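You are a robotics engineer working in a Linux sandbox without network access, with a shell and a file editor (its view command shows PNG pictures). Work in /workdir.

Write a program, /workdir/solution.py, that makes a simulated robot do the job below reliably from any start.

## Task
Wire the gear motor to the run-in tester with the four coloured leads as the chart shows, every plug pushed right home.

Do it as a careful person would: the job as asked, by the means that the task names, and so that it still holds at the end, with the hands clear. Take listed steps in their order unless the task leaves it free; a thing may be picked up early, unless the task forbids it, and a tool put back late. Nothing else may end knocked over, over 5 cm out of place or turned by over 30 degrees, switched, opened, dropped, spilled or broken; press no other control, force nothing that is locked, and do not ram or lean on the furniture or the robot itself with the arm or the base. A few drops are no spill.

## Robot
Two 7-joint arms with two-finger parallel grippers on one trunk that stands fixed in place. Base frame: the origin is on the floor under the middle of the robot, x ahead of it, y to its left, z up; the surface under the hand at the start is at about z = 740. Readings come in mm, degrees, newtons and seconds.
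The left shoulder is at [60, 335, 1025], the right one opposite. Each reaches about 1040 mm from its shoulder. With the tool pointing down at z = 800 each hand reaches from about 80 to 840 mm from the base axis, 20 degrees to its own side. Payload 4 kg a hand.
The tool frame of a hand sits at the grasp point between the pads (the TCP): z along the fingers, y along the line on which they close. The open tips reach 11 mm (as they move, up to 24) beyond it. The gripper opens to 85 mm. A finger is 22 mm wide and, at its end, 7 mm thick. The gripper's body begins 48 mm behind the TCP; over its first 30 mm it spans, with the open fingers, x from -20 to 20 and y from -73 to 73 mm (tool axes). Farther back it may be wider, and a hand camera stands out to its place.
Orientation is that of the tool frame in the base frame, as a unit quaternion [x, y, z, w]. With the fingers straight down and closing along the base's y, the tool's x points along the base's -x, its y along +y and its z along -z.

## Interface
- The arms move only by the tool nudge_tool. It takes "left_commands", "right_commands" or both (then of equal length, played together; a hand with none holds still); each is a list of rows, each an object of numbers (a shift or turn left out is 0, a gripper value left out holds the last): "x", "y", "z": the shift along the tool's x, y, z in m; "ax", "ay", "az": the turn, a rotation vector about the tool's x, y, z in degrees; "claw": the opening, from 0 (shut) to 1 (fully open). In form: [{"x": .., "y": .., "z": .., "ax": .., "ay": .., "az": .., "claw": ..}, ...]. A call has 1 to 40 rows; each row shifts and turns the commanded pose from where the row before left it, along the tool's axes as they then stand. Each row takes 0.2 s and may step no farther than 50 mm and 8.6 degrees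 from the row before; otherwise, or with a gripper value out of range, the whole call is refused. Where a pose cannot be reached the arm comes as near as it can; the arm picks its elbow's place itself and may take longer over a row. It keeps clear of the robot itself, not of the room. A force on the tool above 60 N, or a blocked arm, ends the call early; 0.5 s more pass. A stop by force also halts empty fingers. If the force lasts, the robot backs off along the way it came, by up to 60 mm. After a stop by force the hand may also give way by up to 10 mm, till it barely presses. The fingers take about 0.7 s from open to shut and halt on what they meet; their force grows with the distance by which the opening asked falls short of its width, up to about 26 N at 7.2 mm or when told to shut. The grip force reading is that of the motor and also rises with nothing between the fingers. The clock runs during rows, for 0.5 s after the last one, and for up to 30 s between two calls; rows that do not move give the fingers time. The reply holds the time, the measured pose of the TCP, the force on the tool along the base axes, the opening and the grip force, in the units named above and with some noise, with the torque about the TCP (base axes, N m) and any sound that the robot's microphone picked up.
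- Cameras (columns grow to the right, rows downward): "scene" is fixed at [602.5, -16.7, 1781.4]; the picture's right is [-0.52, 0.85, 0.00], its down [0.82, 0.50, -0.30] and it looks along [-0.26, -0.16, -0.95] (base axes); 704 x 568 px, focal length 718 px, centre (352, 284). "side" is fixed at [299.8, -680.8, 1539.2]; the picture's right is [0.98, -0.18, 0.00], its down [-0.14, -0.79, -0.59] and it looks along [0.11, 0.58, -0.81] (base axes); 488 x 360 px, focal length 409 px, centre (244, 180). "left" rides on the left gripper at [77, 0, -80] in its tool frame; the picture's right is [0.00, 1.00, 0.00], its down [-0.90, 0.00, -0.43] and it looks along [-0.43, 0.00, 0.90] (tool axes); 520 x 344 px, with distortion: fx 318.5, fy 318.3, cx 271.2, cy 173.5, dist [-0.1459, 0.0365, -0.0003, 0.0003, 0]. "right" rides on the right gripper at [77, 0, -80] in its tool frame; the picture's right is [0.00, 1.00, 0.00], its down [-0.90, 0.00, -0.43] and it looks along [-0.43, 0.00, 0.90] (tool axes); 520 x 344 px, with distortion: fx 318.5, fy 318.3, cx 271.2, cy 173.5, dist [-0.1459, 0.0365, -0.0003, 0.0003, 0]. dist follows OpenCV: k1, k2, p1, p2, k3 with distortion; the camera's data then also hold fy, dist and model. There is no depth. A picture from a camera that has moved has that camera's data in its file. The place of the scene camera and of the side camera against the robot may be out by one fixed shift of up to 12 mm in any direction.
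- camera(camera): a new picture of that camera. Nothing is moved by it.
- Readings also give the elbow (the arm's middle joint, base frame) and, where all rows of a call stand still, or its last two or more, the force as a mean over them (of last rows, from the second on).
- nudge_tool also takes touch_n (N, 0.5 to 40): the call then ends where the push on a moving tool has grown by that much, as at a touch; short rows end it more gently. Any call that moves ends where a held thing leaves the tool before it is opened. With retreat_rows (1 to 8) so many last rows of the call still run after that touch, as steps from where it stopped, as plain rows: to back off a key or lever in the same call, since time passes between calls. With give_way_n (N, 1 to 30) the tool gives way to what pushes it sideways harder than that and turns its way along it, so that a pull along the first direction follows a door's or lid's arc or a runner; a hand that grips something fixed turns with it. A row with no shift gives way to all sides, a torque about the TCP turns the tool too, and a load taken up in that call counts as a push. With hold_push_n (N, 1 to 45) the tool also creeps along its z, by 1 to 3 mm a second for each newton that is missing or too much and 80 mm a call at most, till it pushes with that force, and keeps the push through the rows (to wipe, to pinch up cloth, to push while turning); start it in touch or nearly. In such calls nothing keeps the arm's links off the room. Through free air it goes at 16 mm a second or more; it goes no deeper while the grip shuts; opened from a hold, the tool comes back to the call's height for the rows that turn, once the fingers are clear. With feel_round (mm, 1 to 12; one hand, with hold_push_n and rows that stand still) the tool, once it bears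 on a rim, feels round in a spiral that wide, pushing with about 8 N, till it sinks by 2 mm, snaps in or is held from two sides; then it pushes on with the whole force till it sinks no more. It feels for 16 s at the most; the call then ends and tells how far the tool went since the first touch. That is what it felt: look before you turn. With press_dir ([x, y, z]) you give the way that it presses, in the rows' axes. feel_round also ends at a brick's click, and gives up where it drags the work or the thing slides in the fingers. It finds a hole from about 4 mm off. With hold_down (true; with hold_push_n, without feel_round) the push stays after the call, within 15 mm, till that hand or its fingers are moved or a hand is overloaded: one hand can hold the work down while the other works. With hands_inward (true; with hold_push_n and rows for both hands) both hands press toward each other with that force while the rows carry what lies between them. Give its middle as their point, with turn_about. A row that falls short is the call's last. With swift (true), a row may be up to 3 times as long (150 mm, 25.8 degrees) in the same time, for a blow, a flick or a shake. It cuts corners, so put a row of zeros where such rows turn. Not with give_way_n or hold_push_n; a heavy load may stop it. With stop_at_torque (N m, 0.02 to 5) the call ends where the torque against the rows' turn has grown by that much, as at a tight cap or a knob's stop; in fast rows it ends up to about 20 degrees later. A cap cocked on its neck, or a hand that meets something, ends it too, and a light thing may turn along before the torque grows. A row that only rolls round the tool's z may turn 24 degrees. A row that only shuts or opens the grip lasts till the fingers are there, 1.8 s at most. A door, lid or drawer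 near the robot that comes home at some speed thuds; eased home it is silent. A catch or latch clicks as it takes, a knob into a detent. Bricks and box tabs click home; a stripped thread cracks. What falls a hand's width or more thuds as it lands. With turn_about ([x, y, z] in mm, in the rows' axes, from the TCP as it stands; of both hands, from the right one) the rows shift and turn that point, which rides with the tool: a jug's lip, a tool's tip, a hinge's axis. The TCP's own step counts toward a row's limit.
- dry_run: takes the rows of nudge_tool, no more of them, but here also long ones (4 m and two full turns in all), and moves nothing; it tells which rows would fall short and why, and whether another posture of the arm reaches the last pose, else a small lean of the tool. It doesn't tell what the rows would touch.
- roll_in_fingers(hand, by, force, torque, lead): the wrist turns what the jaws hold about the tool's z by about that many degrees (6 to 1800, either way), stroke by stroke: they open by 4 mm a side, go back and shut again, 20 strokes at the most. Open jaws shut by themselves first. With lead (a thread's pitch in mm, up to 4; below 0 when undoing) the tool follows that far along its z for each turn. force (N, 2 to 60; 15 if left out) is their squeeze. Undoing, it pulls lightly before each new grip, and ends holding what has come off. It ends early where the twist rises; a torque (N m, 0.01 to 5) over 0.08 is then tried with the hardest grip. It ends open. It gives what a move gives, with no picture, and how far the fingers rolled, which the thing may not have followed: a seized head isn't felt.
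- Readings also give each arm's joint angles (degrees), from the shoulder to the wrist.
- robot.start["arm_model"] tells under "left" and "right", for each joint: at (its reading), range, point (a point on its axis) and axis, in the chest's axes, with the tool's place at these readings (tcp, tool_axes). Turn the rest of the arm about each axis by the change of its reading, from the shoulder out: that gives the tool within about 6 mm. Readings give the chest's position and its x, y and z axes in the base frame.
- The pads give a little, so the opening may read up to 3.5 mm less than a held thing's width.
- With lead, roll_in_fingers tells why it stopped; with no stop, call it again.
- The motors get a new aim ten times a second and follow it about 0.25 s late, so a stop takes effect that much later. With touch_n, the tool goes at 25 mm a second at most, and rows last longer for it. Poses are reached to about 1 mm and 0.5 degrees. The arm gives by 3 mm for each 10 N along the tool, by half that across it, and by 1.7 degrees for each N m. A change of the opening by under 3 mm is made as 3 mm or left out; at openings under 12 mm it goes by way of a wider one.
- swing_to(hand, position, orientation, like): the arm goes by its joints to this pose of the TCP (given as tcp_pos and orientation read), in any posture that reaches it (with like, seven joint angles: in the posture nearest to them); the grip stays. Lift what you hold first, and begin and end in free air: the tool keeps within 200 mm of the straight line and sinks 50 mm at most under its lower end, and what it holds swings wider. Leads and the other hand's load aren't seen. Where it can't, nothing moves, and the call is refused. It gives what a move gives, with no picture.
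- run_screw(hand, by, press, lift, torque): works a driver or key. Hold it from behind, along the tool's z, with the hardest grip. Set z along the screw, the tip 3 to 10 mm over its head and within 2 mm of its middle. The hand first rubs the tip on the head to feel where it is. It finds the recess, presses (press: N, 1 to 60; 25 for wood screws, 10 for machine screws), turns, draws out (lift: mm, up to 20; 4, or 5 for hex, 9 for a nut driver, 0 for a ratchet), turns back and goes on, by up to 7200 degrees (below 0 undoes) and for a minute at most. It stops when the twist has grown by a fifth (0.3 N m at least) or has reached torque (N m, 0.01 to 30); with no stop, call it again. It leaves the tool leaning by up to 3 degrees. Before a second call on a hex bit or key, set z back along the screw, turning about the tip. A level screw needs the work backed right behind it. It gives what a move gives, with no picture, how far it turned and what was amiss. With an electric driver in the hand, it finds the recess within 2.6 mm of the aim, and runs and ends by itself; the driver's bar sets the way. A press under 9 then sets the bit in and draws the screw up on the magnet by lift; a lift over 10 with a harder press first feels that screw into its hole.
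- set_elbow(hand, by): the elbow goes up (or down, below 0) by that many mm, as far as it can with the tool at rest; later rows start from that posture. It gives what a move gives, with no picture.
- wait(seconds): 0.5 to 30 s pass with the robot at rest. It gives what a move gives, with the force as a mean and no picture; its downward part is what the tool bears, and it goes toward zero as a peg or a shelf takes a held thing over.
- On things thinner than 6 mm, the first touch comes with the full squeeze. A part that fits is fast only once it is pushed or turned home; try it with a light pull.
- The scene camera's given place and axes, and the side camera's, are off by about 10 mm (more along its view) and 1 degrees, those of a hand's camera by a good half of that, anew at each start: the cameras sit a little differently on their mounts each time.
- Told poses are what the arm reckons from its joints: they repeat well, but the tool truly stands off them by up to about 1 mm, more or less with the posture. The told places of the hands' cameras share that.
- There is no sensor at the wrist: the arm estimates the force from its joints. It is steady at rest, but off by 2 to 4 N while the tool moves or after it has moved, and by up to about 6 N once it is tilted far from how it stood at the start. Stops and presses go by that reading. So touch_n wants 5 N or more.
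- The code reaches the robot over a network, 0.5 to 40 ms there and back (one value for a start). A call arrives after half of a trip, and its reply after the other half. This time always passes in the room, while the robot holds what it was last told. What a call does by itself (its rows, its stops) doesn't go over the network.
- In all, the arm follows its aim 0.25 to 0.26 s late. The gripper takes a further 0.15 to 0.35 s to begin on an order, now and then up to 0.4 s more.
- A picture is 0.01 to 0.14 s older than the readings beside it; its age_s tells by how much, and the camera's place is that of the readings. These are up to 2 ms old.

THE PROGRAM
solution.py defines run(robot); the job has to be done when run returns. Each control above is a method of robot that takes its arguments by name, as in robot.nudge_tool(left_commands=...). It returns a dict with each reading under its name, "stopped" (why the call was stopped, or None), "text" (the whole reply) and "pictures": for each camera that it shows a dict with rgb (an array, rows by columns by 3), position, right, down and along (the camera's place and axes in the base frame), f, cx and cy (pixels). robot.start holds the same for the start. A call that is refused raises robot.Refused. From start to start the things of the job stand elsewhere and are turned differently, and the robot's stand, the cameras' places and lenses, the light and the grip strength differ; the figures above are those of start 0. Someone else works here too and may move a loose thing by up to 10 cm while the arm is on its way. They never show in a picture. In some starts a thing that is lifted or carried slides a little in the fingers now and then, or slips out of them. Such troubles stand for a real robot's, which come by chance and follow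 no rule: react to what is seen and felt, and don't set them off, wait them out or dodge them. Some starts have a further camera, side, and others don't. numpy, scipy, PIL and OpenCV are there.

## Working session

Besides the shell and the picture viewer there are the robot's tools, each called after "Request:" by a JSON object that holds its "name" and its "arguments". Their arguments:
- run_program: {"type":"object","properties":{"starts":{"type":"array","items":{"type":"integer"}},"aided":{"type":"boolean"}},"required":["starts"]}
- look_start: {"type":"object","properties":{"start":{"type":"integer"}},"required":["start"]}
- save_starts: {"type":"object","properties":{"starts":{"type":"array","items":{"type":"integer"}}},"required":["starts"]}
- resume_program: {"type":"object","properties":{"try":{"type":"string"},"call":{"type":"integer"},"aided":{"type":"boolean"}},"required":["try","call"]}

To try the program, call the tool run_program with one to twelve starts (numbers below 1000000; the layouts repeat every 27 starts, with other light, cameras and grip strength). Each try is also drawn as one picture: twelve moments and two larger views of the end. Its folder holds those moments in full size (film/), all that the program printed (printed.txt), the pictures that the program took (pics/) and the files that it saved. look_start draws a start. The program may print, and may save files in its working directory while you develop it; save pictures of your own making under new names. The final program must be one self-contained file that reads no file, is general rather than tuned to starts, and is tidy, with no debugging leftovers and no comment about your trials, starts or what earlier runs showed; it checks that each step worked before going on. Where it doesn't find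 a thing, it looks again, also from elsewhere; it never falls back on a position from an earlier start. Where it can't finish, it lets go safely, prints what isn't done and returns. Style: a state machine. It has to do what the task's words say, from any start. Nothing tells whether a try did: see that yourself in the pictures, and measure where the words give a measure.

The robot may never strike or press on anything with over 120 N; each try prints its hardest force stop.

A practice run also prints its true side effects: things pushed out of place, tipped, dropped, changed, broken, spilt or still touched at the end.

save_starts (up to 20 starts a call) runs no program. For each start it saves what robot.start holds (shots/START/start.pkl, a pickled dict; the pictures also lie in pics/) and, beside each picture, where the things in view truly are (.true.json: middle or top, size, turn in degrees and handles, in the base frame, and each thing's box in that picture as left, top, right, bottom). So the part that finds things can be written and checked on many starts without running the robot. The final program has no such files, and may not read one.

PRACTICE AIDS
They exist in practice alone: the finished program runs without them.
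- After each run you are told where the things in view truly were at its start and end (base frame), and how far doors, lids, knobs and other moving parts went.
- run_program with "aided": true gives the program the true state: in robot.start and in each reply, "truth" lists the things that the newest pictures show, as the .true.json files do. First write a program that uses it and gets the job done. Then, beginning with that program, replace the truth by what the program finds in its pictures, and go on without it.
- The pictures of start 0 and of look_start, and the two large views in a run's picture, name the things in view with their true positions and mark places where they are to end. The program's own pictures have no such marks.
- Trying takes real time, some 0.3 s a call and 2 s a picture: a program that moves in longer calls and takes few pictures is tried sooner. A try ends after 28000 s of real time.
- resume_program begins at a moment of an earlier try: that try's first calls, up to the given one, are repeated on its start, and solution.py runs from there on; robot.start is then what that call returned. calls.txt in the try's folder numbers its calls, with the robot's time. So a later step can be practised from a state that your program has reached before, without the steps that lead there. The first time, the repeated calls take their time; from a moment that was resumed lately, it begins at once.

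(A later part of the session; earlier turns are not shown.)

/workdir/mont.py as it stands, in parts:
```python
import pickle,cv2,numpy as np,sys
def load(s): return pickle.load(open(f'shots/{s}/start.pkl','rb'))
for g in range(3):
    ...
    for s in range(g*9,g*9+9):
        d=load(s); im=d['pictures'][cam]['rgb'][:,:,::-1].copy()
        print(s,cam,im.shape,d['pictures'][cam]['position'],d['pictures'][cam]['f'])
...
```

View /workdir/tmp/m_scene0.png

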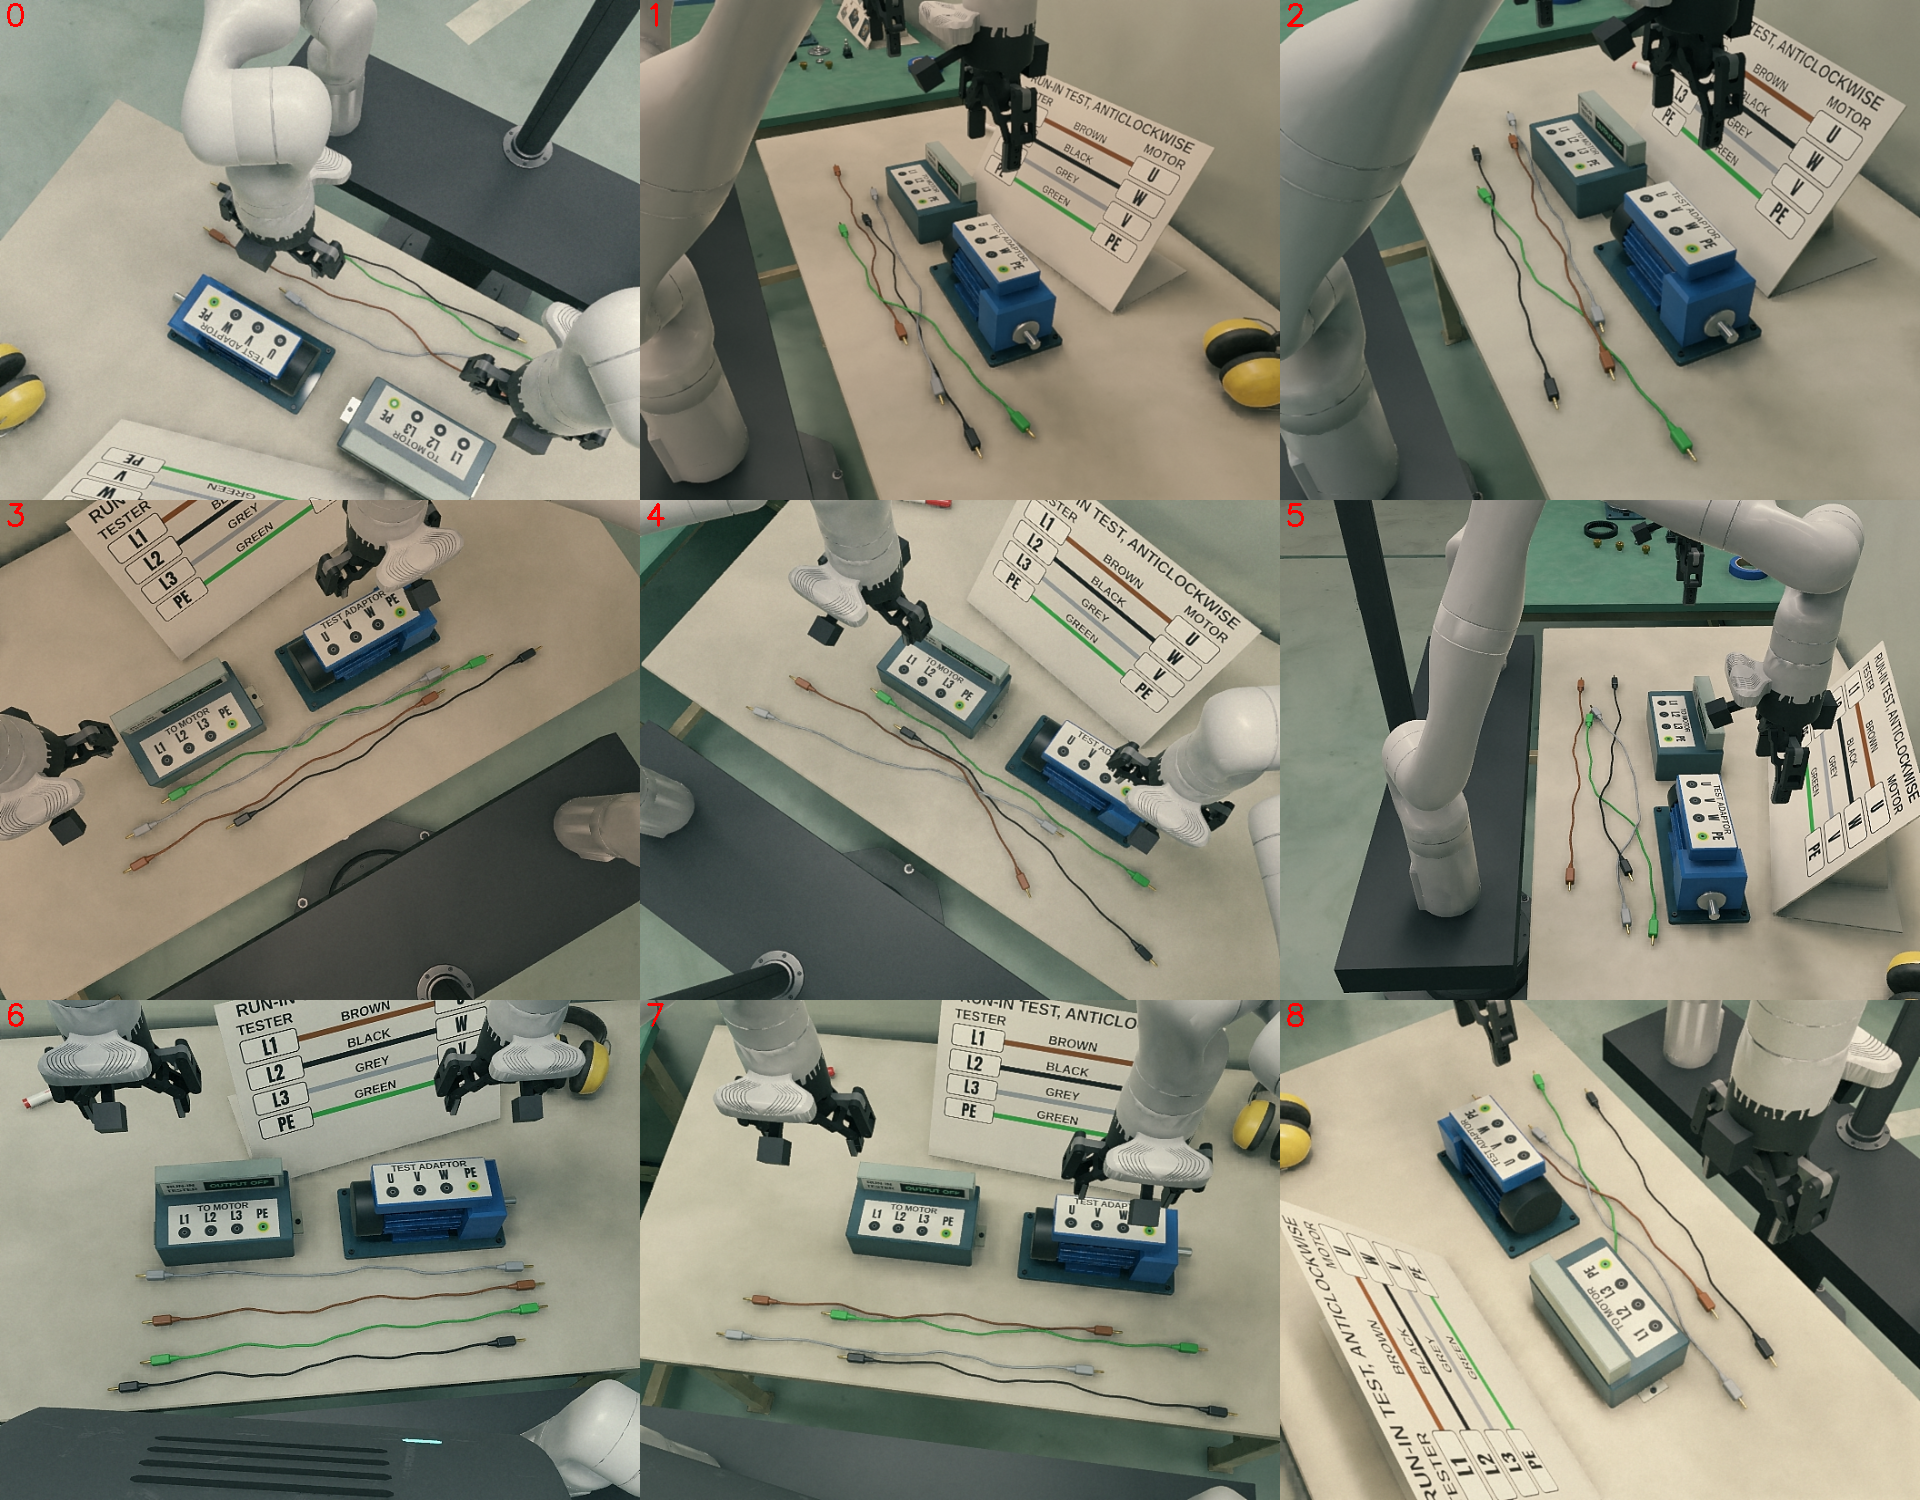

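View /workdir/tmp/m_scene1.png

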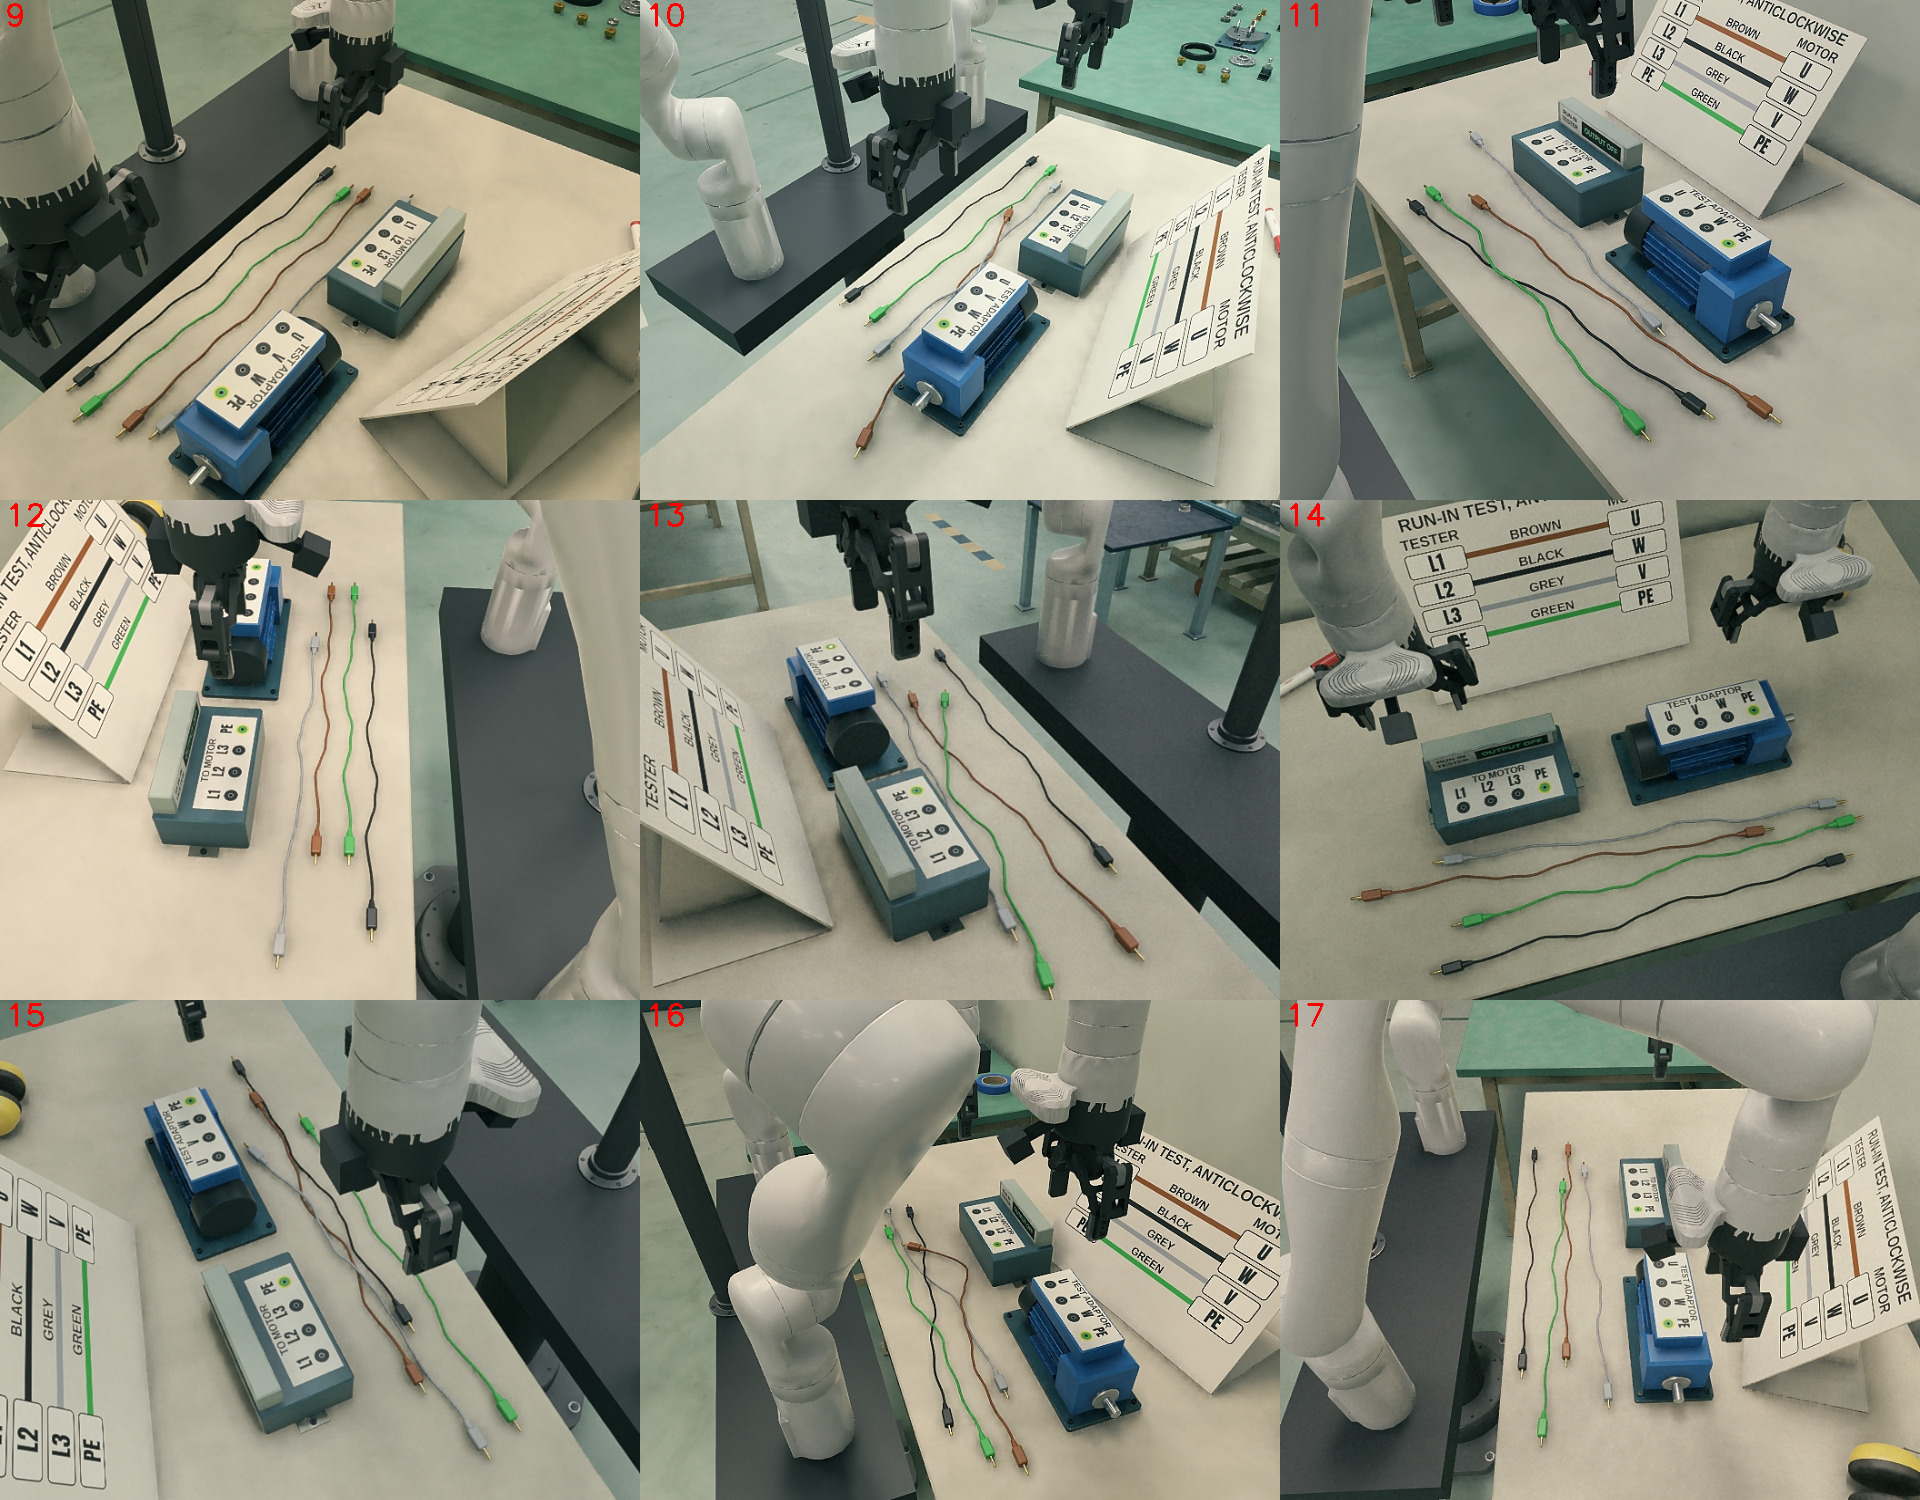

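View /workdir/tmp/m_scene2.png

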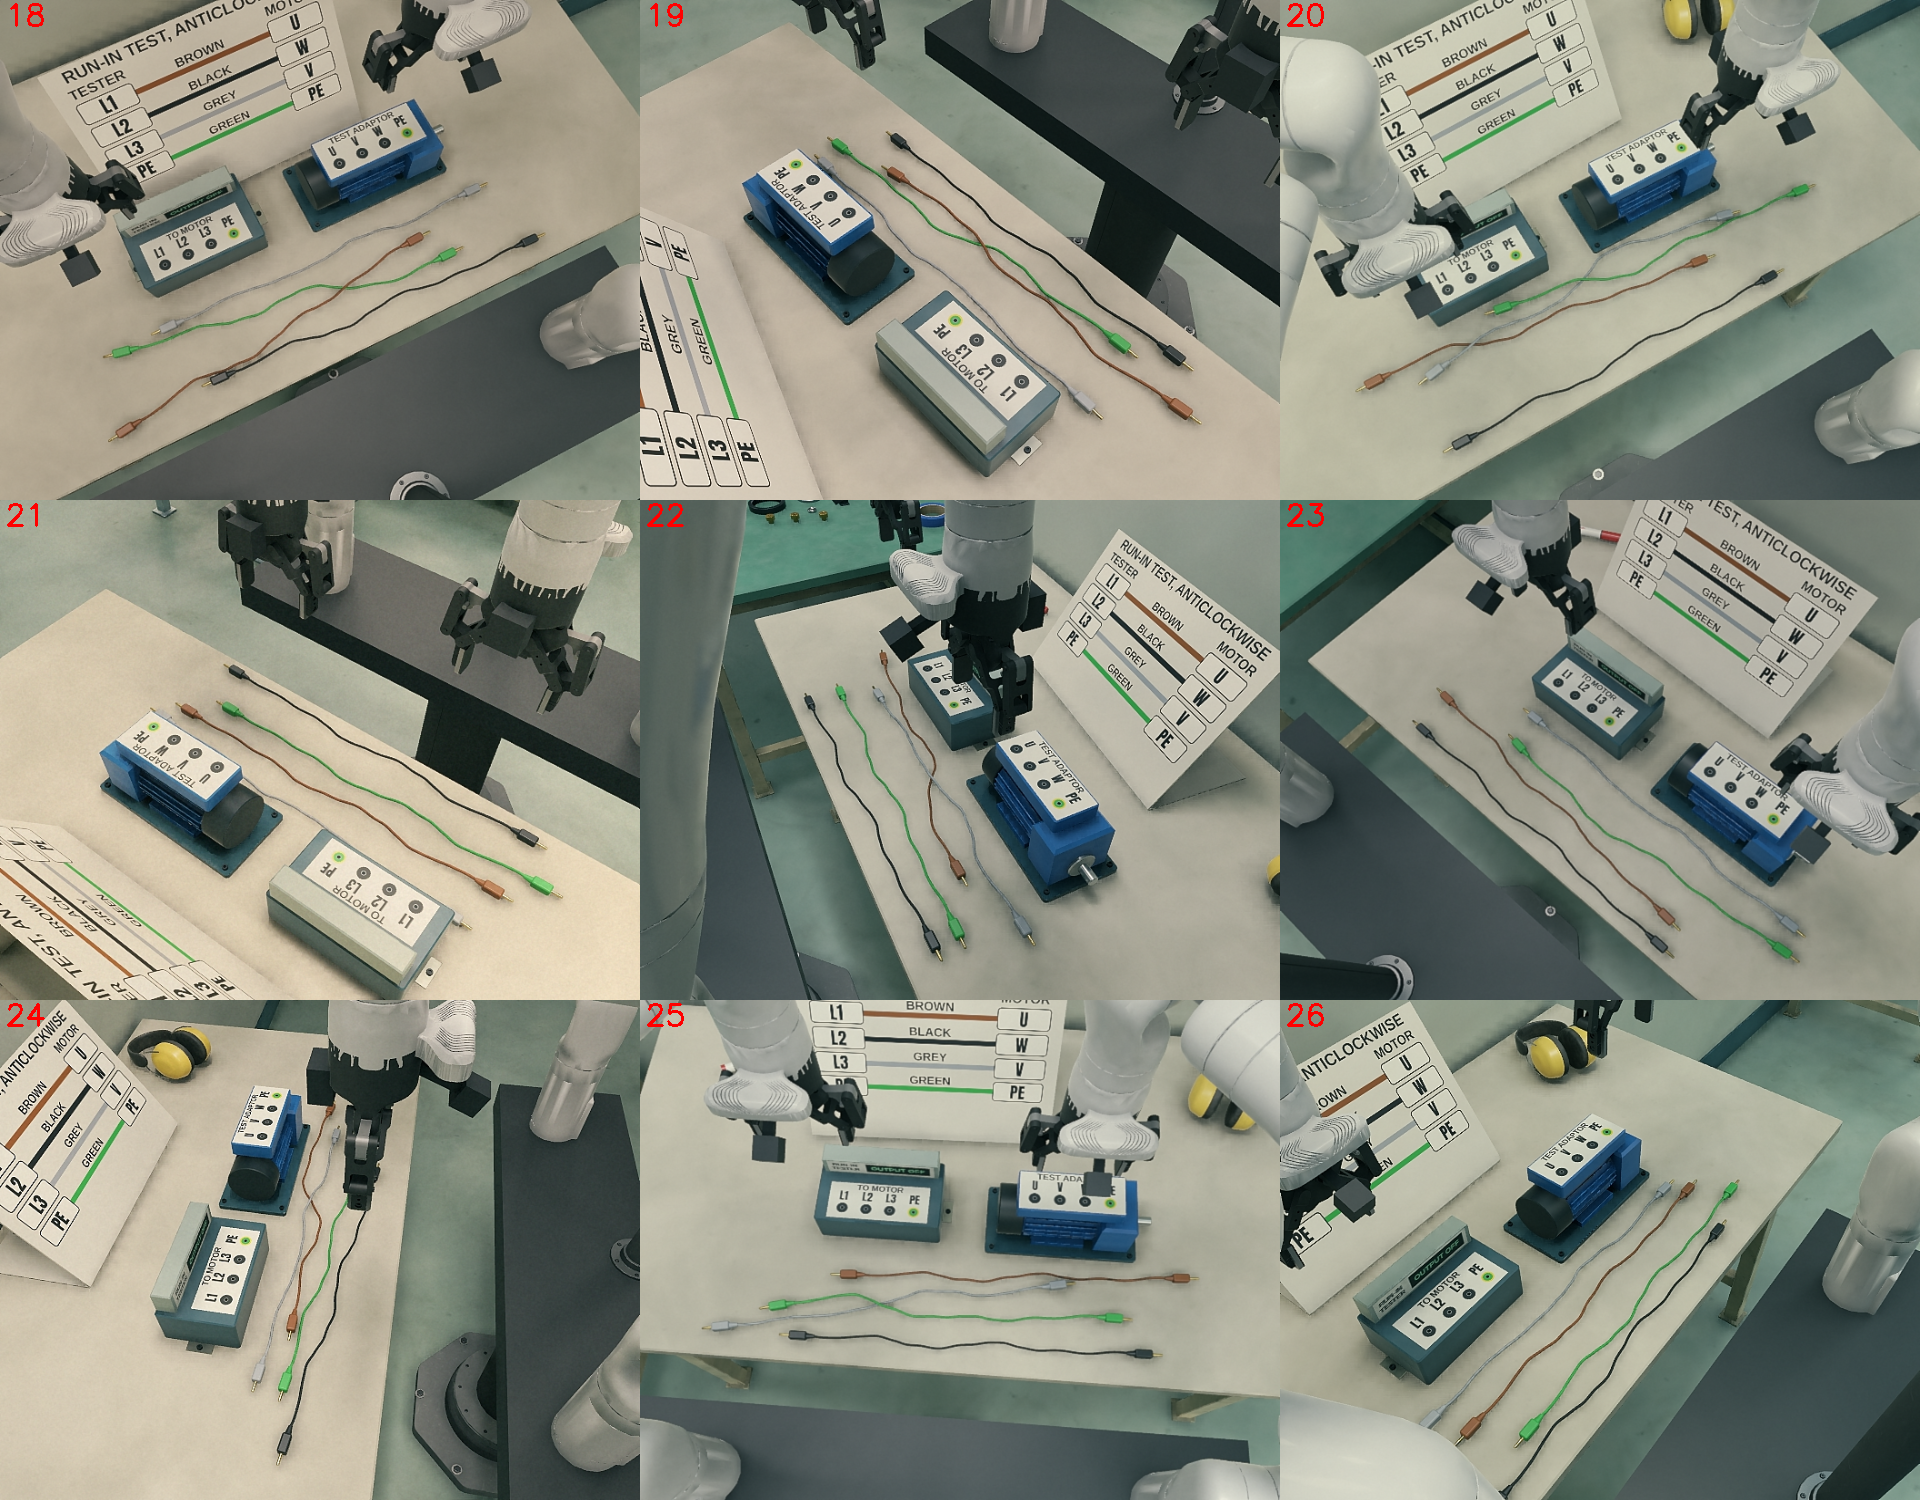

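```bash
cd /workdir; cat > t1.py <<'E'
import json,glob,pickle,numpy as np
for s in range(27):
    th={}
    for f in glob.glob(f'shots/{s}/pics/*.true.json'):
        for t in json.load(open(f))['things']:
            th[(t['name'],tuple(t['centre']))]=t
    d=pickle.load(open(f'shots/{s}/start.pkl','rb'))
    print(s,d['left_tcp_pos'],d['right_tcp_pos'],d['chest position'],d['left_joint angles'])
    print('   ',' '.join(f"{k[0].replace(' test','').replace(' plug','')}{[int(a) for a in k[1]]}" for k,t in sorted(th.items()) if 'lead' not in k[0]))
E
python3 t1.py; cat > mont2.py <<'E'
import pickle,cv2,numpy as np,sys
def load(s): return pickle.load(open(f'shots/{s}/start.pkl','rb'))
ims=[]
for s in range(0,27,3):
    d=load(s)
    for cam in ['left','right']:
        im=d['pictures'][cam]['rgb'][::-1,::-1,::-1].copy()
        p=d['pictures'][cam]
        print(s,cam,im.shape,p['f'],p['fy'],p['cx'],p['cy'],p['dist'])
        cv2.putText(im,str(s),(5,25),0,1,(0,0,255),2); ims.append(im)
cv2.imwrite(f'tmp/m_h.png',np.vstack([np.hstack(ims[i*4:i*4+4]) for i in range(4)]))
E
python3 mont2.py
```

```text
0 [442.8, 124.3, 1060.9] [419.1, -189.1, 1074.2] [-0.1, -0.1, 1024.8] [1.4, 21.8, -39.6, 81.9, 13.9, 81.2, 138.9]
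    black[276, 127, 747] black[293, -419, 747] brown[375, -381, 747] brown[377, 160, 747] green[297, -336, 747] green[298, 210, 747] grey[308, 321, 747] grey[404, -209, 747] wiring chart[741, -103, 873]
1 [450.8, 90.3, 1094.9] [461.6, -287.3, 1078.9] [0.0, -0.0, 1024.9] [18.2, 21.6, -20.7, 72.1, 7.5, 87.6, 142.2]
    black[367, -453, 747] black[386, 91, 747] brown[347, -234, 747] brown[381, 309, 747] green[335, 74, 747] green[437, -454, 747] grey[357, -359, 749] grey[429, 180, 747] wiring chart[726, -98, 873]
2 [448.8, 99.7, 1040.1] [463.8, -283.1, 1059.4] [0.1, -0.1, 1024.8] [9.9, 23.3, -31.1, 81.8, 12.1, 78.2, 138.6]
    black[289, -320, 747] black[372, 219, 747] brown[366, -310, 747] brown[443, 231, 747] green[344, 95, 747] green[390, -448, 747] grey[390, -234, 747] grey[468, 308, 747] wiring chart[706, -84, 873]
3 [482.7, 249.9, 1035.6] [511.8, -183.5, 1045.8] [0.1, 0.1, 1024.7] [-21.1, 23.9, -47.1, 86.3, 17.8, 77.5, 152.6]
    black[345, 137, 747] black[349, -409, 747] brown[365, 314, 747] brown[366, -232, 747] green[380, -332, 747] green[434, 207, 747] grey[399, -259, 747] grey[411, 284, 747] wiring chart[753, -105, 873]
4 [444.3, 117.6, 1082.8] [457.6, -292.7, 1026.4] [-0.2, 0.1, 1024.8] [12.5, 19.3, -23.8, 78.0, 7.7, 84.3, 144.1]
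    black[311, -460, 747] black[401, 75, 747] brown[297, -237, 747] brown[371, 283, 747] green[411, -396, 747] green[432, 150, 747] grey[285, 309, 747] grey[400, -223, 747] wiring chart[738, -82, 873]
5 [452.7, 81.5, 1067.8] [508.3, -367.3, 1031.1] [-0.0, -0.0, 1024.9] [18.6, 22.8, -21.1, 75.4, 8.2, 83.2, 140.9]
    black[336, -291, 747] black[347, 247, 747] brown[245, -307, 747] brown[273, 239, 747] ear defenders[755, -575, 781] green[288, 113, 747] green[368, -412, 747] grey[302, 136, 747] grey[329, -391, 747] wiring chart[688, -201, 873]
6 [440.5, 132.0, 1110.1] [469.5, -273.9, 1034.8] [-0.1, -0.2, 1024.7] [7.5, 18.2, -29.0, 75.2, 8.8, 88.7, 144.6]
    black[218, 225, 747] black[239, -321, 747] brown[315, 179, 747] brown[325, -367, 747] ear defenders[755, -525, 781] green[254, 181, 747] green[288, -364, 747] grey[357, -356, 747] grey[389, 189, 747] wiring chart[677, -160, 873]
7 [433.9, 152.2, 1111.3] [414.3, -201.2, 1099.4] [-0.1, -0.1, 1024.9] [6.0, 15.7, -26.7, 77.9, 7.0, 88.1, 147.9]
    black[260, -413, 747] black[275, 133, 747] brown[352, 303, 747] brown[367, -243, 747] green[342, 173, 747] green[355, -373, 747] grey[289, 329, 747] grey[300, -217, 747] wiring chart[739, -140, 873]
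8 [427.2, 170.1, 1086.5] [493.0, -230.0, 1036.4] [0.0, 0.1, 1025.0] [-18.7, 21.8, -61.6, 83.7, 19.2, 85.7, 137.4]
    black[281, -320, 747] black[357, 221, 747] brown[376, 120, 747] brown[448, -416, 747] green[335, -412, 747] green[448, 118, 747] grey[403, -297, 747] grey[430, 243, 747] wiring chart[744, 53, 873]
9 [375.2, -15.5, 1005.9] [415.9, -469.4, 1123.7] [0.1, -0.1, 1024.9] [37.9, 24.6, -14.7, 83.4, 6.6, 73.0, 127.0]
    black[215, -429, 747] black[237, 116, 747] brown[320, -438, 747] brown[323, 108, 747] green[259, -455, 747] green[291, 90, 747] grey[357, -416, 747] grey[389, 129, 747] wiring chart[710, -90, 873]
10 [450.1, 95.0, 1059.9] [450.2, -304.9, 1068.3] [-0.1, -0.1, 1024.7] [13.9, 22.4, -25.8, 78.4, 9.6, 81.4, 140.4]
    black[263, -294, 747] black[297, 251, 747] brown[360, 51, 747] brown[464, -480, 747] green[328, -304, 747] green[351, 242, 747] grey[380, -352, 747] grey[390, 190, 747] wiring chart[728, -83, 873]
11 [426.0, 172.3, 1070.3] [438.4, -138.9, 1100.5] [-0.0, -0.1, 1024.8] [-2.9, 15.3, -34.5, 87.0, 8.7, 80.5, 147.9]
    black[376, 210, 747] black[469, -328, 747] brown[461, 168, 747] brown[527, -374, 747] green[398, -310, 747] green[413, 231, 747] grey[513, -197, 747] grey[551, 347, 747]
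12 [454.7, 71.9, 1090.8] [494.4, -447.4, 1029.2] [0.1, 0.0, 1024.6] [21.0, 23.4, -19.6, 70.1, 7.7, 87.8, 140.5]
    black[289, 220, 747] black[296, -326, 747] brown[365, 119, 747] brown[372, -427, 747] ear defenders[805, -575, 781] green[321, 117, 747] green[329, -429, 747] grey[393, -285, 747] grey[400, 261, 747] wiring chart[720, -187, 873]
13 [539.1, 67.2, 1120.5] [475.3, -355.4, 1094.4] [0.1, 0.2, 1024.7] [21.9, 35.5, -17.0, 44.5, 10.0, 101.1, 146.0]
    black[269, -421, 747] black[291, 125, 747] brown[341, 238, 747] brown[372, -305, 747] green[322, -285, 747] green[448, 237, 747] grey[397, -387, 747] grey[449, 157, 747] wiring chart[713, -138, 873]
14 [439.7, 134.7, 1071.5] [466.4, -279.1, 1035.6] [0.1, -0.1, 1024.7] [-2.1, 21.1, -42.8, 81.6, 14.2, 82.9, 139.4]
    black[231, 197, 747] black[236, -349, 747] brown[307, -257, 747] brown[358, 286, 747] ear defenders[755, -525, 781] green[286, 159, 747] green[287, -387, 747] grey[320, -374, 747] grey[380, 169, 747] wiring chart[745, -62, 873]
15 [428.9, 166.1, 1122.9] [479.6, -255.7, 1046.0] [-0.0, 0.1, 1024.6] [-12.0, 18.5, -51.5, 77.2, 14.3, 90.8, 142.2]
    black[345, 101, 747] black[372, -445, 747] brown[373, 183, 747] brown[375, -360, 747] green[294, 273, 747] green[322, -272, 747] grey[346, 289, 747] grey[419, -251, 747] wiring chart[769, -14, 873]
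16 [376.7, -6.6, 1043.2] [401.3, -366.6, 1094.7] [-0.1, 0.1, 1024.8] [31.8, 23.2, -22.6, 79.6, 8.9, 78.8, 125.5]
    black[236, -374, 747] black[320, 164, 747] brown[295, 38, 747] brown[312, -465, 747] green[258, 104, 747] green[274, -439, 747] grey[276, 197, 747] grey[334, -342, 747] wiring chart[674, -236, 873]
17 [513.0, 179.4, 1035.2] [521.4, -364.2, 1049.1] [0.0, -0.1, 1024.8] [-5.7, 28.9, -39.9, 77.1, 18.3, 80.4, 146.3]
    black[268, -274, 747] black[269, 272, 747] brown[339, -257, 747] brown[346, 289, 747] ear defenders[805, -525, 781] green[303, -387, 747] green[333, 158, 747] grey[381, 213, 747] grey[403, -333, 747] marker pen[805, 345, 749] wiring chart[763, -153, 873]
18 [409.3, 207.7, 1100.0] [412.8, -202.9, 1121.7] [-0.3, 0.1, 1024.9] [-31.8, 19.2, -70.4, 86.5, 18.1, 87.0, 141.6]
    black[224, -357, 747] black[242, 188, 747] brown[233, 347, 747] brown[309, -193, 747] green[262, -227, 747] green[348, 307, 747] grey[344, -319, 747] grey[353, 226, 747] wiring chart[628, -2, 873]
19 [401.5, 223.9, 1131.7] [497.0, -220.3, 1033.1] [-0.1, -0.0, 1024.8] [-2.0, 7.0, -22.0, 83.9, 2.6, 89.6, 160.0]
    black[383, 279, 747] black[393, -267, 747] brown[438, 330, 747] brown[444, -214, 747] green[421, 219, 747] green[470, -321, 747] grey[512, -304, 747] grey[519, 242, 747] wiring chart[863, -109, 873]
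20 [449.5, 96.0, 1118.4] [445.7, -311.0, 1083.0] [-0.0, -0.0, 1024.7] [18.1, 20.8, -20.1, 68.8, 7.0, 91.5, 143.1]
    black[316, -373, 747] black[326, 173, 747] brown[396, -292, 747] brown[473, 246, 747] green[420, -514, 747] green[483, 25, 747] grey[441, 161, 747] grey[445, -374, 747]
21 [433.6, 155.4, 1077.3] [440.6, -133.5, 1053.4] [-0.1, -0.2, 1024.8] [-9.0, 19.9, -48.5, 83.4, 14.9, 83.2, 140.4]
    black[362, -298, 747] black[366, 248, 747] brown[468, 246, 747] brown[477, -300, 747] green[423, 296, 747] green[433, -250, 747] grey[510, -325, 747] grey[534, 221, 747]
22 [490.7, 233.1, 1060.4] [431.7, -157.7, 1080.9] [0.1, -0.0, 1024.7] [-17.5, 24.5, -46.5, 80.5, 17.7, 82.4, 151.3]
    black[318, 307, 747] black[330, -239, 747] brown[408, -153, 747] brown[492, 379, 747] green[366, -236, 747] green[379, 309, 747] grey[442, 272, 747] grey[447, -271, 747]
23 [449.2, 96.5, 1094.1] [444.7, -312.4, 1096.9] [-0.1, -0.1, 1024.9] [14.8, 21.4, -24.9, 73.1, 8.8, 87.4, 141.5]
    black[259, -273, 747] black[276, 273, 747] brown[299, -255, 747] brown[348, 289, 747] green[363, 126, 747] green[374, -418, 747] grey[413, -403, 747] grey[421, 143, 747] wiring chart[760, 14, 873]
24 [391.8, 240.8, 1125.0] [436.4, -144.9, 1054.6] [0.0, -0.0, 1025.0] [-43.8, 32.6, -100.8, 86.3, 32.4, 98.9, 126.8]
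    black[398, -132, 747] black[459, 411, 747] brown[486, 223, 747] brown[512, -311, 747] green[429, -222, 747] green[477, 322, 747] grey[488, -230, 747] grey[518, 314, 747]
25 [428.7, 167.0, 1125.1] [435.8, -147.7, 1085.3] [0.1, 0.0, 1024.8] [3.4, 13.9, -27.1, 77.6, 6.2, 89.8, 150.0]
    black[275, 235, 747] black[286, -311, 747] brown[385, 170, 747] brown[420, -375, 747] green[322, 275, 747] green[342, -265, 747] grey[280, 359, 747] grey[393, -174, 747]
26 [514.0, 176.6, 1041.9] [414.8, -198.5, 1128.7] [-0.1, -0.1, 1024.9] [-4.2, 28.5, -38.0, 75.8, 17.3, 81.4, 147.0]
    black[272, 242, 747] black[283, -304, 747] brown[365, 189, 747] brown[371, -357, 747] green[302, 146, 747] green[312, -400, 747] grey[404, -333, 747] grey[414, 213, 747] marker pen[805, 345, 749] wiring chart[774, -13, 873]
0 left (344, 520, 3) 318.5 318.3 271.2 173.5 [-0.1459  0.0365 -0.0003  0.0003  0.    ]
0 right (344, 520, 3) 318.5 318.3 271.2 173.5 [-0.1459  0.0365 -0.0003  0.0003  0.    ]
3 left (344, 520, 3) 318.5 318.3 271.2 173.5 [-0.1459  0.0365 -0.0003  0.0003  0.    ]
3 right (344, 520, 3) 318.5 318.3 271.2 173.5 [-0.1459  0.0365 -0.0003  0.0003  0.    ]
6 left (344, 520, 3) 318.5 318.3 271.2 173.5 [-0.1459  0.0365 -0.0003  0.0003  0.    ]
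6 right (344, 520, 3) 318.5 318.3 271.2 173.5 [-0.1459  0.0365 -0.0003  0.0003  0.    ]
9 left (344, 520, 3) 318.5 318.3 271.2 173.5 [-0.1459  0.0365 -0.0003  0.0003  0.    ]
9 right (344, 520, 3) 318.5 318.3 271.2 173.5 [-0.1459  0.0365 -0.0003  0.0003  0.    ]
12 left (344, 520, 3) 318.5 318.3 271.2 173.5 [-0.1459  0.0365 -0.0003  0.0003  0.    ]
12 right (344, 520, 3) 318.5 318.3 271.2 173.5 [-0.1459  0.0365 -0.0003  0.0003  0.    ]
15 left (344, 520, 3) 318.5 318.3 271.2 173.5 [-0.1459  0.0365 -0.0003  0.0003  0.    ]
15 right (344, 520, 3) 318.5 318.3 271.2 173.5 [-0.1459  0.0365 -0.0003  0.0003  0.    ]
18 left (344, 520, 3) 318.5 318.3 271.2 173.5 [-0.1459  0.0365 -0.0003  0.0003  0.    ]
18 right (344, 520, 3) 318.5 318.3 271.2 173.5 [-0.1459  0.0365 -0.0003  0.0003  0.    ]
21 left (344, 520, 3) 318.5 318.3 271.2 173.5 [-0.1459  0.0365 -0.0003  0.0003  0.    ]
21 right (344, 520, 3) 318.5 318.3 271.2 173.5 [-0.1459  0.0365 -0.0003  0.0003  0.    ]
24 left (344, 520, 3) 318.5 318.3 271.2 173.5 [-0.1459  0.0365 -0.0003  0.0003  0.    ]
24 right (344, 520, 3) 318.5 318.3 271.2 173.5 [-0.1459  0.0365 -0.0003  0.0003  0.    ]
```

View /workdir/tmp/m_h.png

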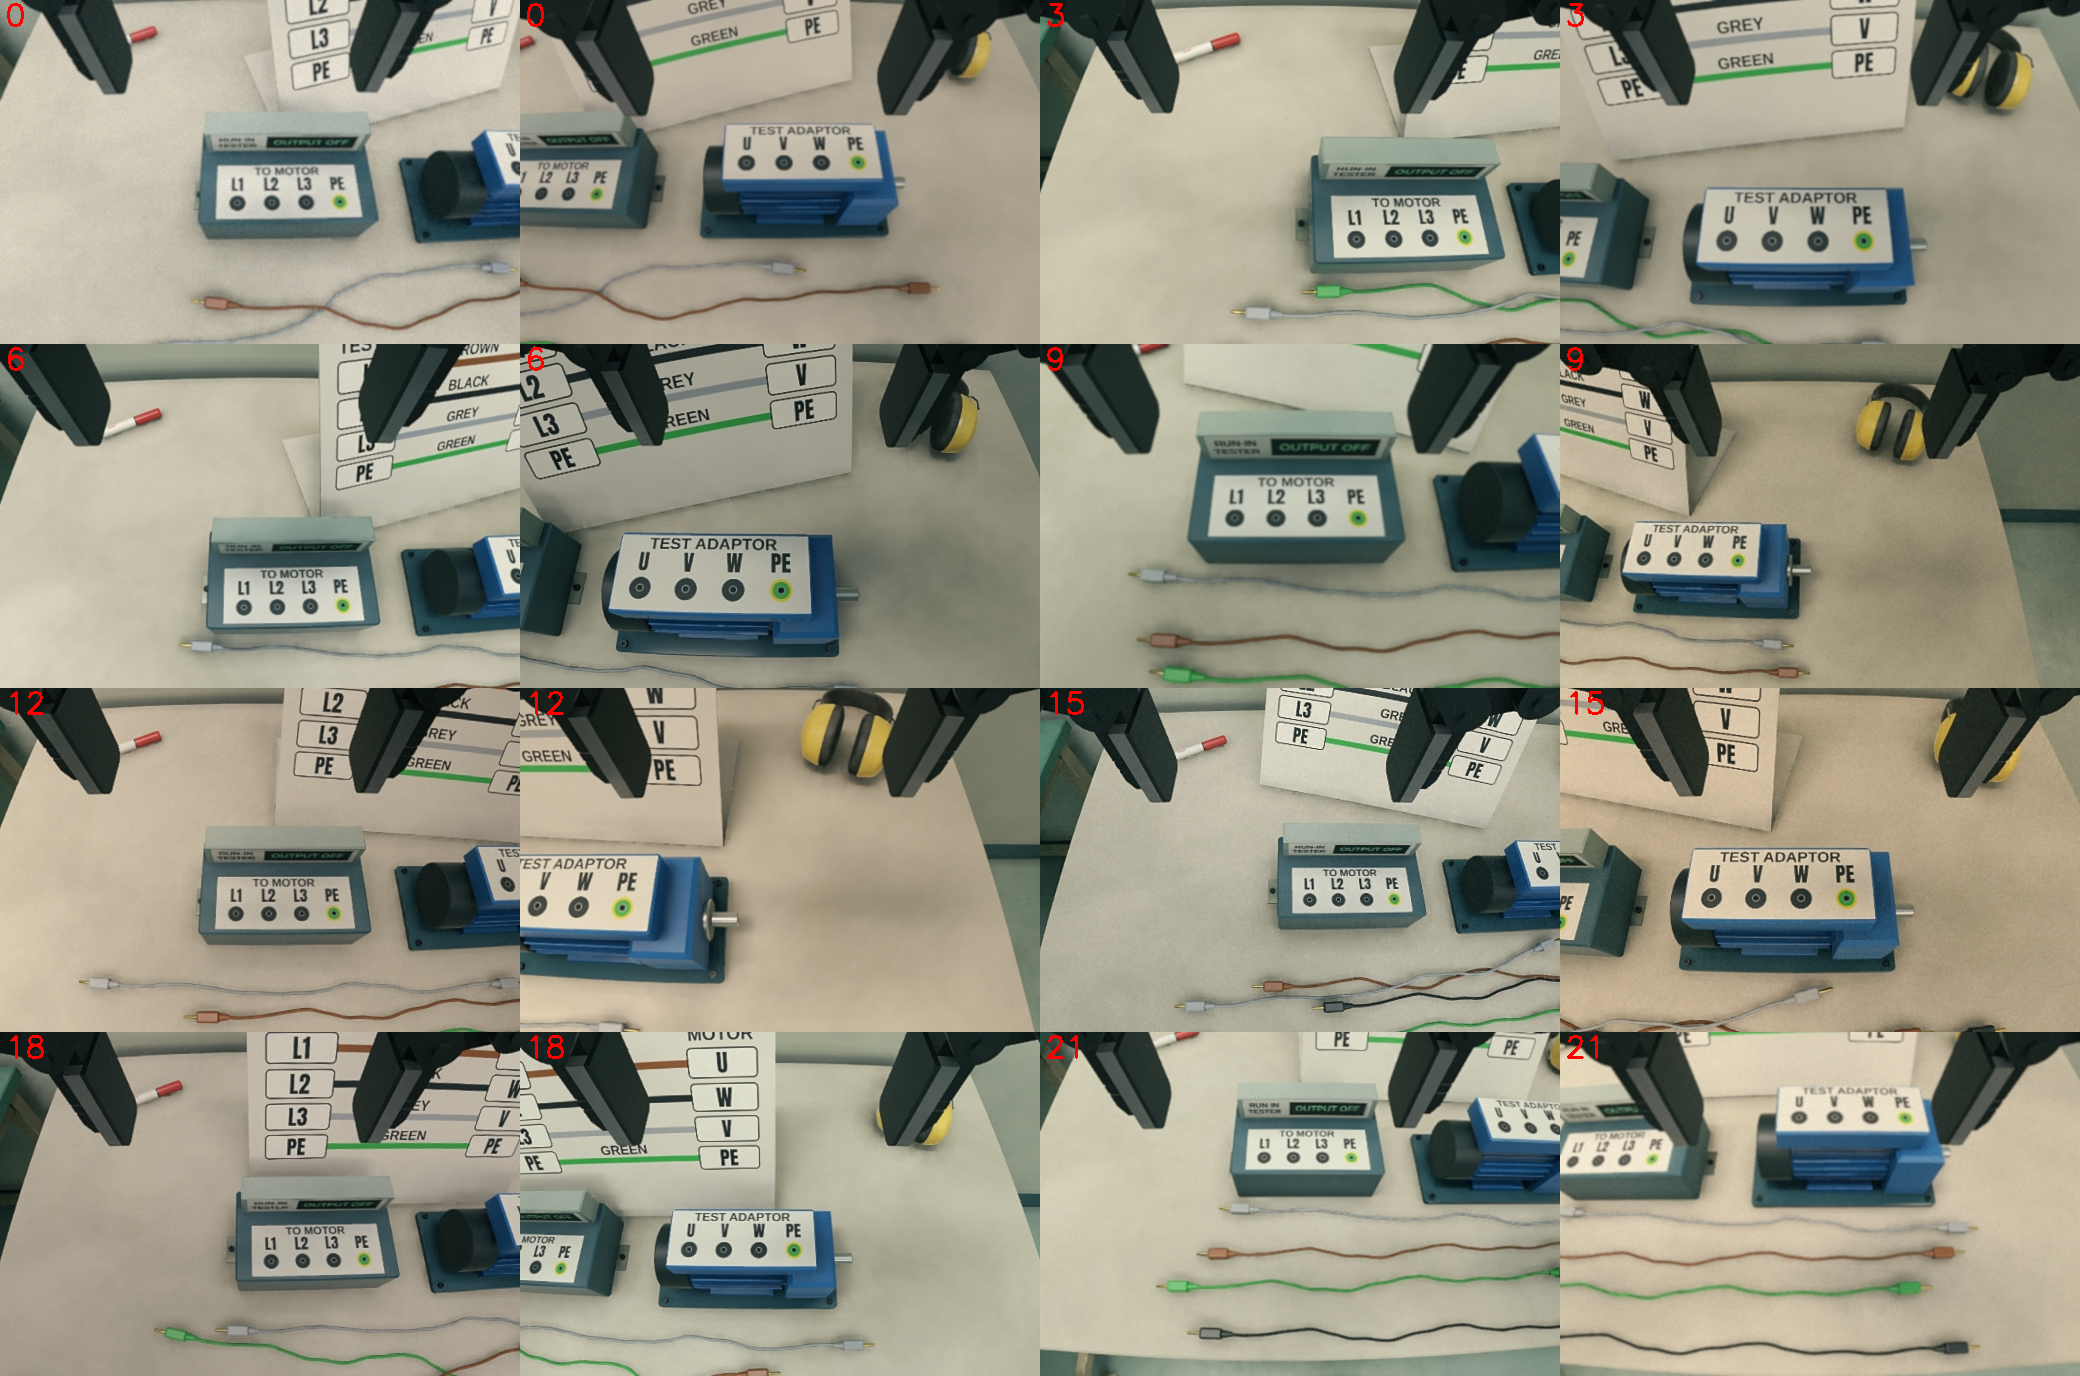

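```bash
cd /workdir; cat > t2.py <<'E'
import pickle,cv2,numpy as np,sys
def load(s): return pickle.load(open(f'shots/{s}/start.pkl','rb'))
ims=[]
for s,cam,h in [(22,'scene','right'),(17,'scene','right'),(10,'scene','right'),(9,'side','left'),(10,'side','right'),(15,'scene','left')]:
    d=load(s); p=d['pictures'][cam]
    P=np.array(d[h+'_tcp_pos'])+[0,0,70]-p['position']
    u=p['cx']+p['f']*P@p['right']/(P@p['along']); v=p['cy']+p['f']*P@p['down']/(P@p['along'])
    sc=p['f']/(P@p['along'])
    k=1.6/sc
    M=np.array([[k,0,250-k*u],[0,k,250-k*v]])
    ims.append(cv2.warpAffine(p['rgb'][:,:,::-1],M,(500,500),flags=cv2.INTER_CUBIC))
im=np.vstack([np.hstack(ims[i*3:i*3+3]) for i in range(2)])
cv2.imwrite('tmp/a.png',((im/255.)**0.6*255).astype(np.uint8))
E
python3 t2.py
cat > solution.py <<'E'
import numpy as np, cv2, pickle
from scipy.spatial.transform import Rotation as Rot

def pose(r,h): return np.array(r[h+'_tcp_pos'],float), Rot.from_quat(r[h+'_orientation']).as_matrix()
def rows_to(p0,R0,p1,R1,step=40,ang=7.5):
    rv=Rot.from_matrix(R0.T@R1).as_rotvec()
    n=max(1,int(np.ceil(max(np.linalg.norm(p1-p0)/step,np.degrees(np.linalg.norm(rv))/ang))))
    rows=[];R=R0
    for i in range(n):
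        d=R.T@(p1-p0)/n/1000; a=np.degrees(rv/n)
        rows.append(dict(x=d[0],y=d[1],z=d[2],ax=a[0],ay=a[1],az=a[2]))
        R=R@Rot.from_rotvec(rv/n).as_matrix()
    return [{k:float(v) for k,v in r.items()} for r in rows]
def run(robot):
    st=dict(r=robot.start); log=[]
    def go(h,p,R,claw=None):
        rows=rows_to(*pose(st['r'],h),np.array(p,float),R)
        if claw is not None: rows[0]['claw']=claw
        r=robot.nudge_tool(**{h+'_commands':rows}); st['r']=r
        print(r['time'],r['stopped'],r[h+'_tcp_pos'],r[h+'_orientation'],r[h+'_joint angles'],r[h+'_contact_force'],list(r['pictures']))
        return r
    def pic(c):
        r=robot.camera(camera=c); log.append(r); return r
    D=np.diag([-1.,1,-1])
    def ry(a): return Rot.from_euler('y',a,degrees=True).as_matrix()
    def rz(a): return Rot.from_euler('z',a,degrees=True).as_matrix()
    print(robot.start['text'])
    r=go('left',[380,160,900],D@ry(25)); print(r['text']); print(r.keys()); r=pic('left'); print(r['text']); print(r.keys())
    go('left',[380,160,790],D); pic('left')
    go('left',[380,160,775],D,0.4); pic('left')
    go('left',[380,160,900],D,1.0)
    go('left',[530,60,900],D); pic('left')
    go('left',[530,60,880],D@ry(-20),0.17); pic('left')
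    go('left',[450,200,1000],D,1.0); pic('left')
    go('right',[530,-230,1000],D); pic('right')
    go('right',[530,-230,940],D); pic('right')
    go('right',[530,-230,930],D@ry(-30),0.17); pic('right'); pic('side'); pic('scene')
    go('right',[430,-200,1000],D,1.0); pic('right')
    pickle.dump(log,open('log.pkl','wb'))
E
```

```text
(no output)
```

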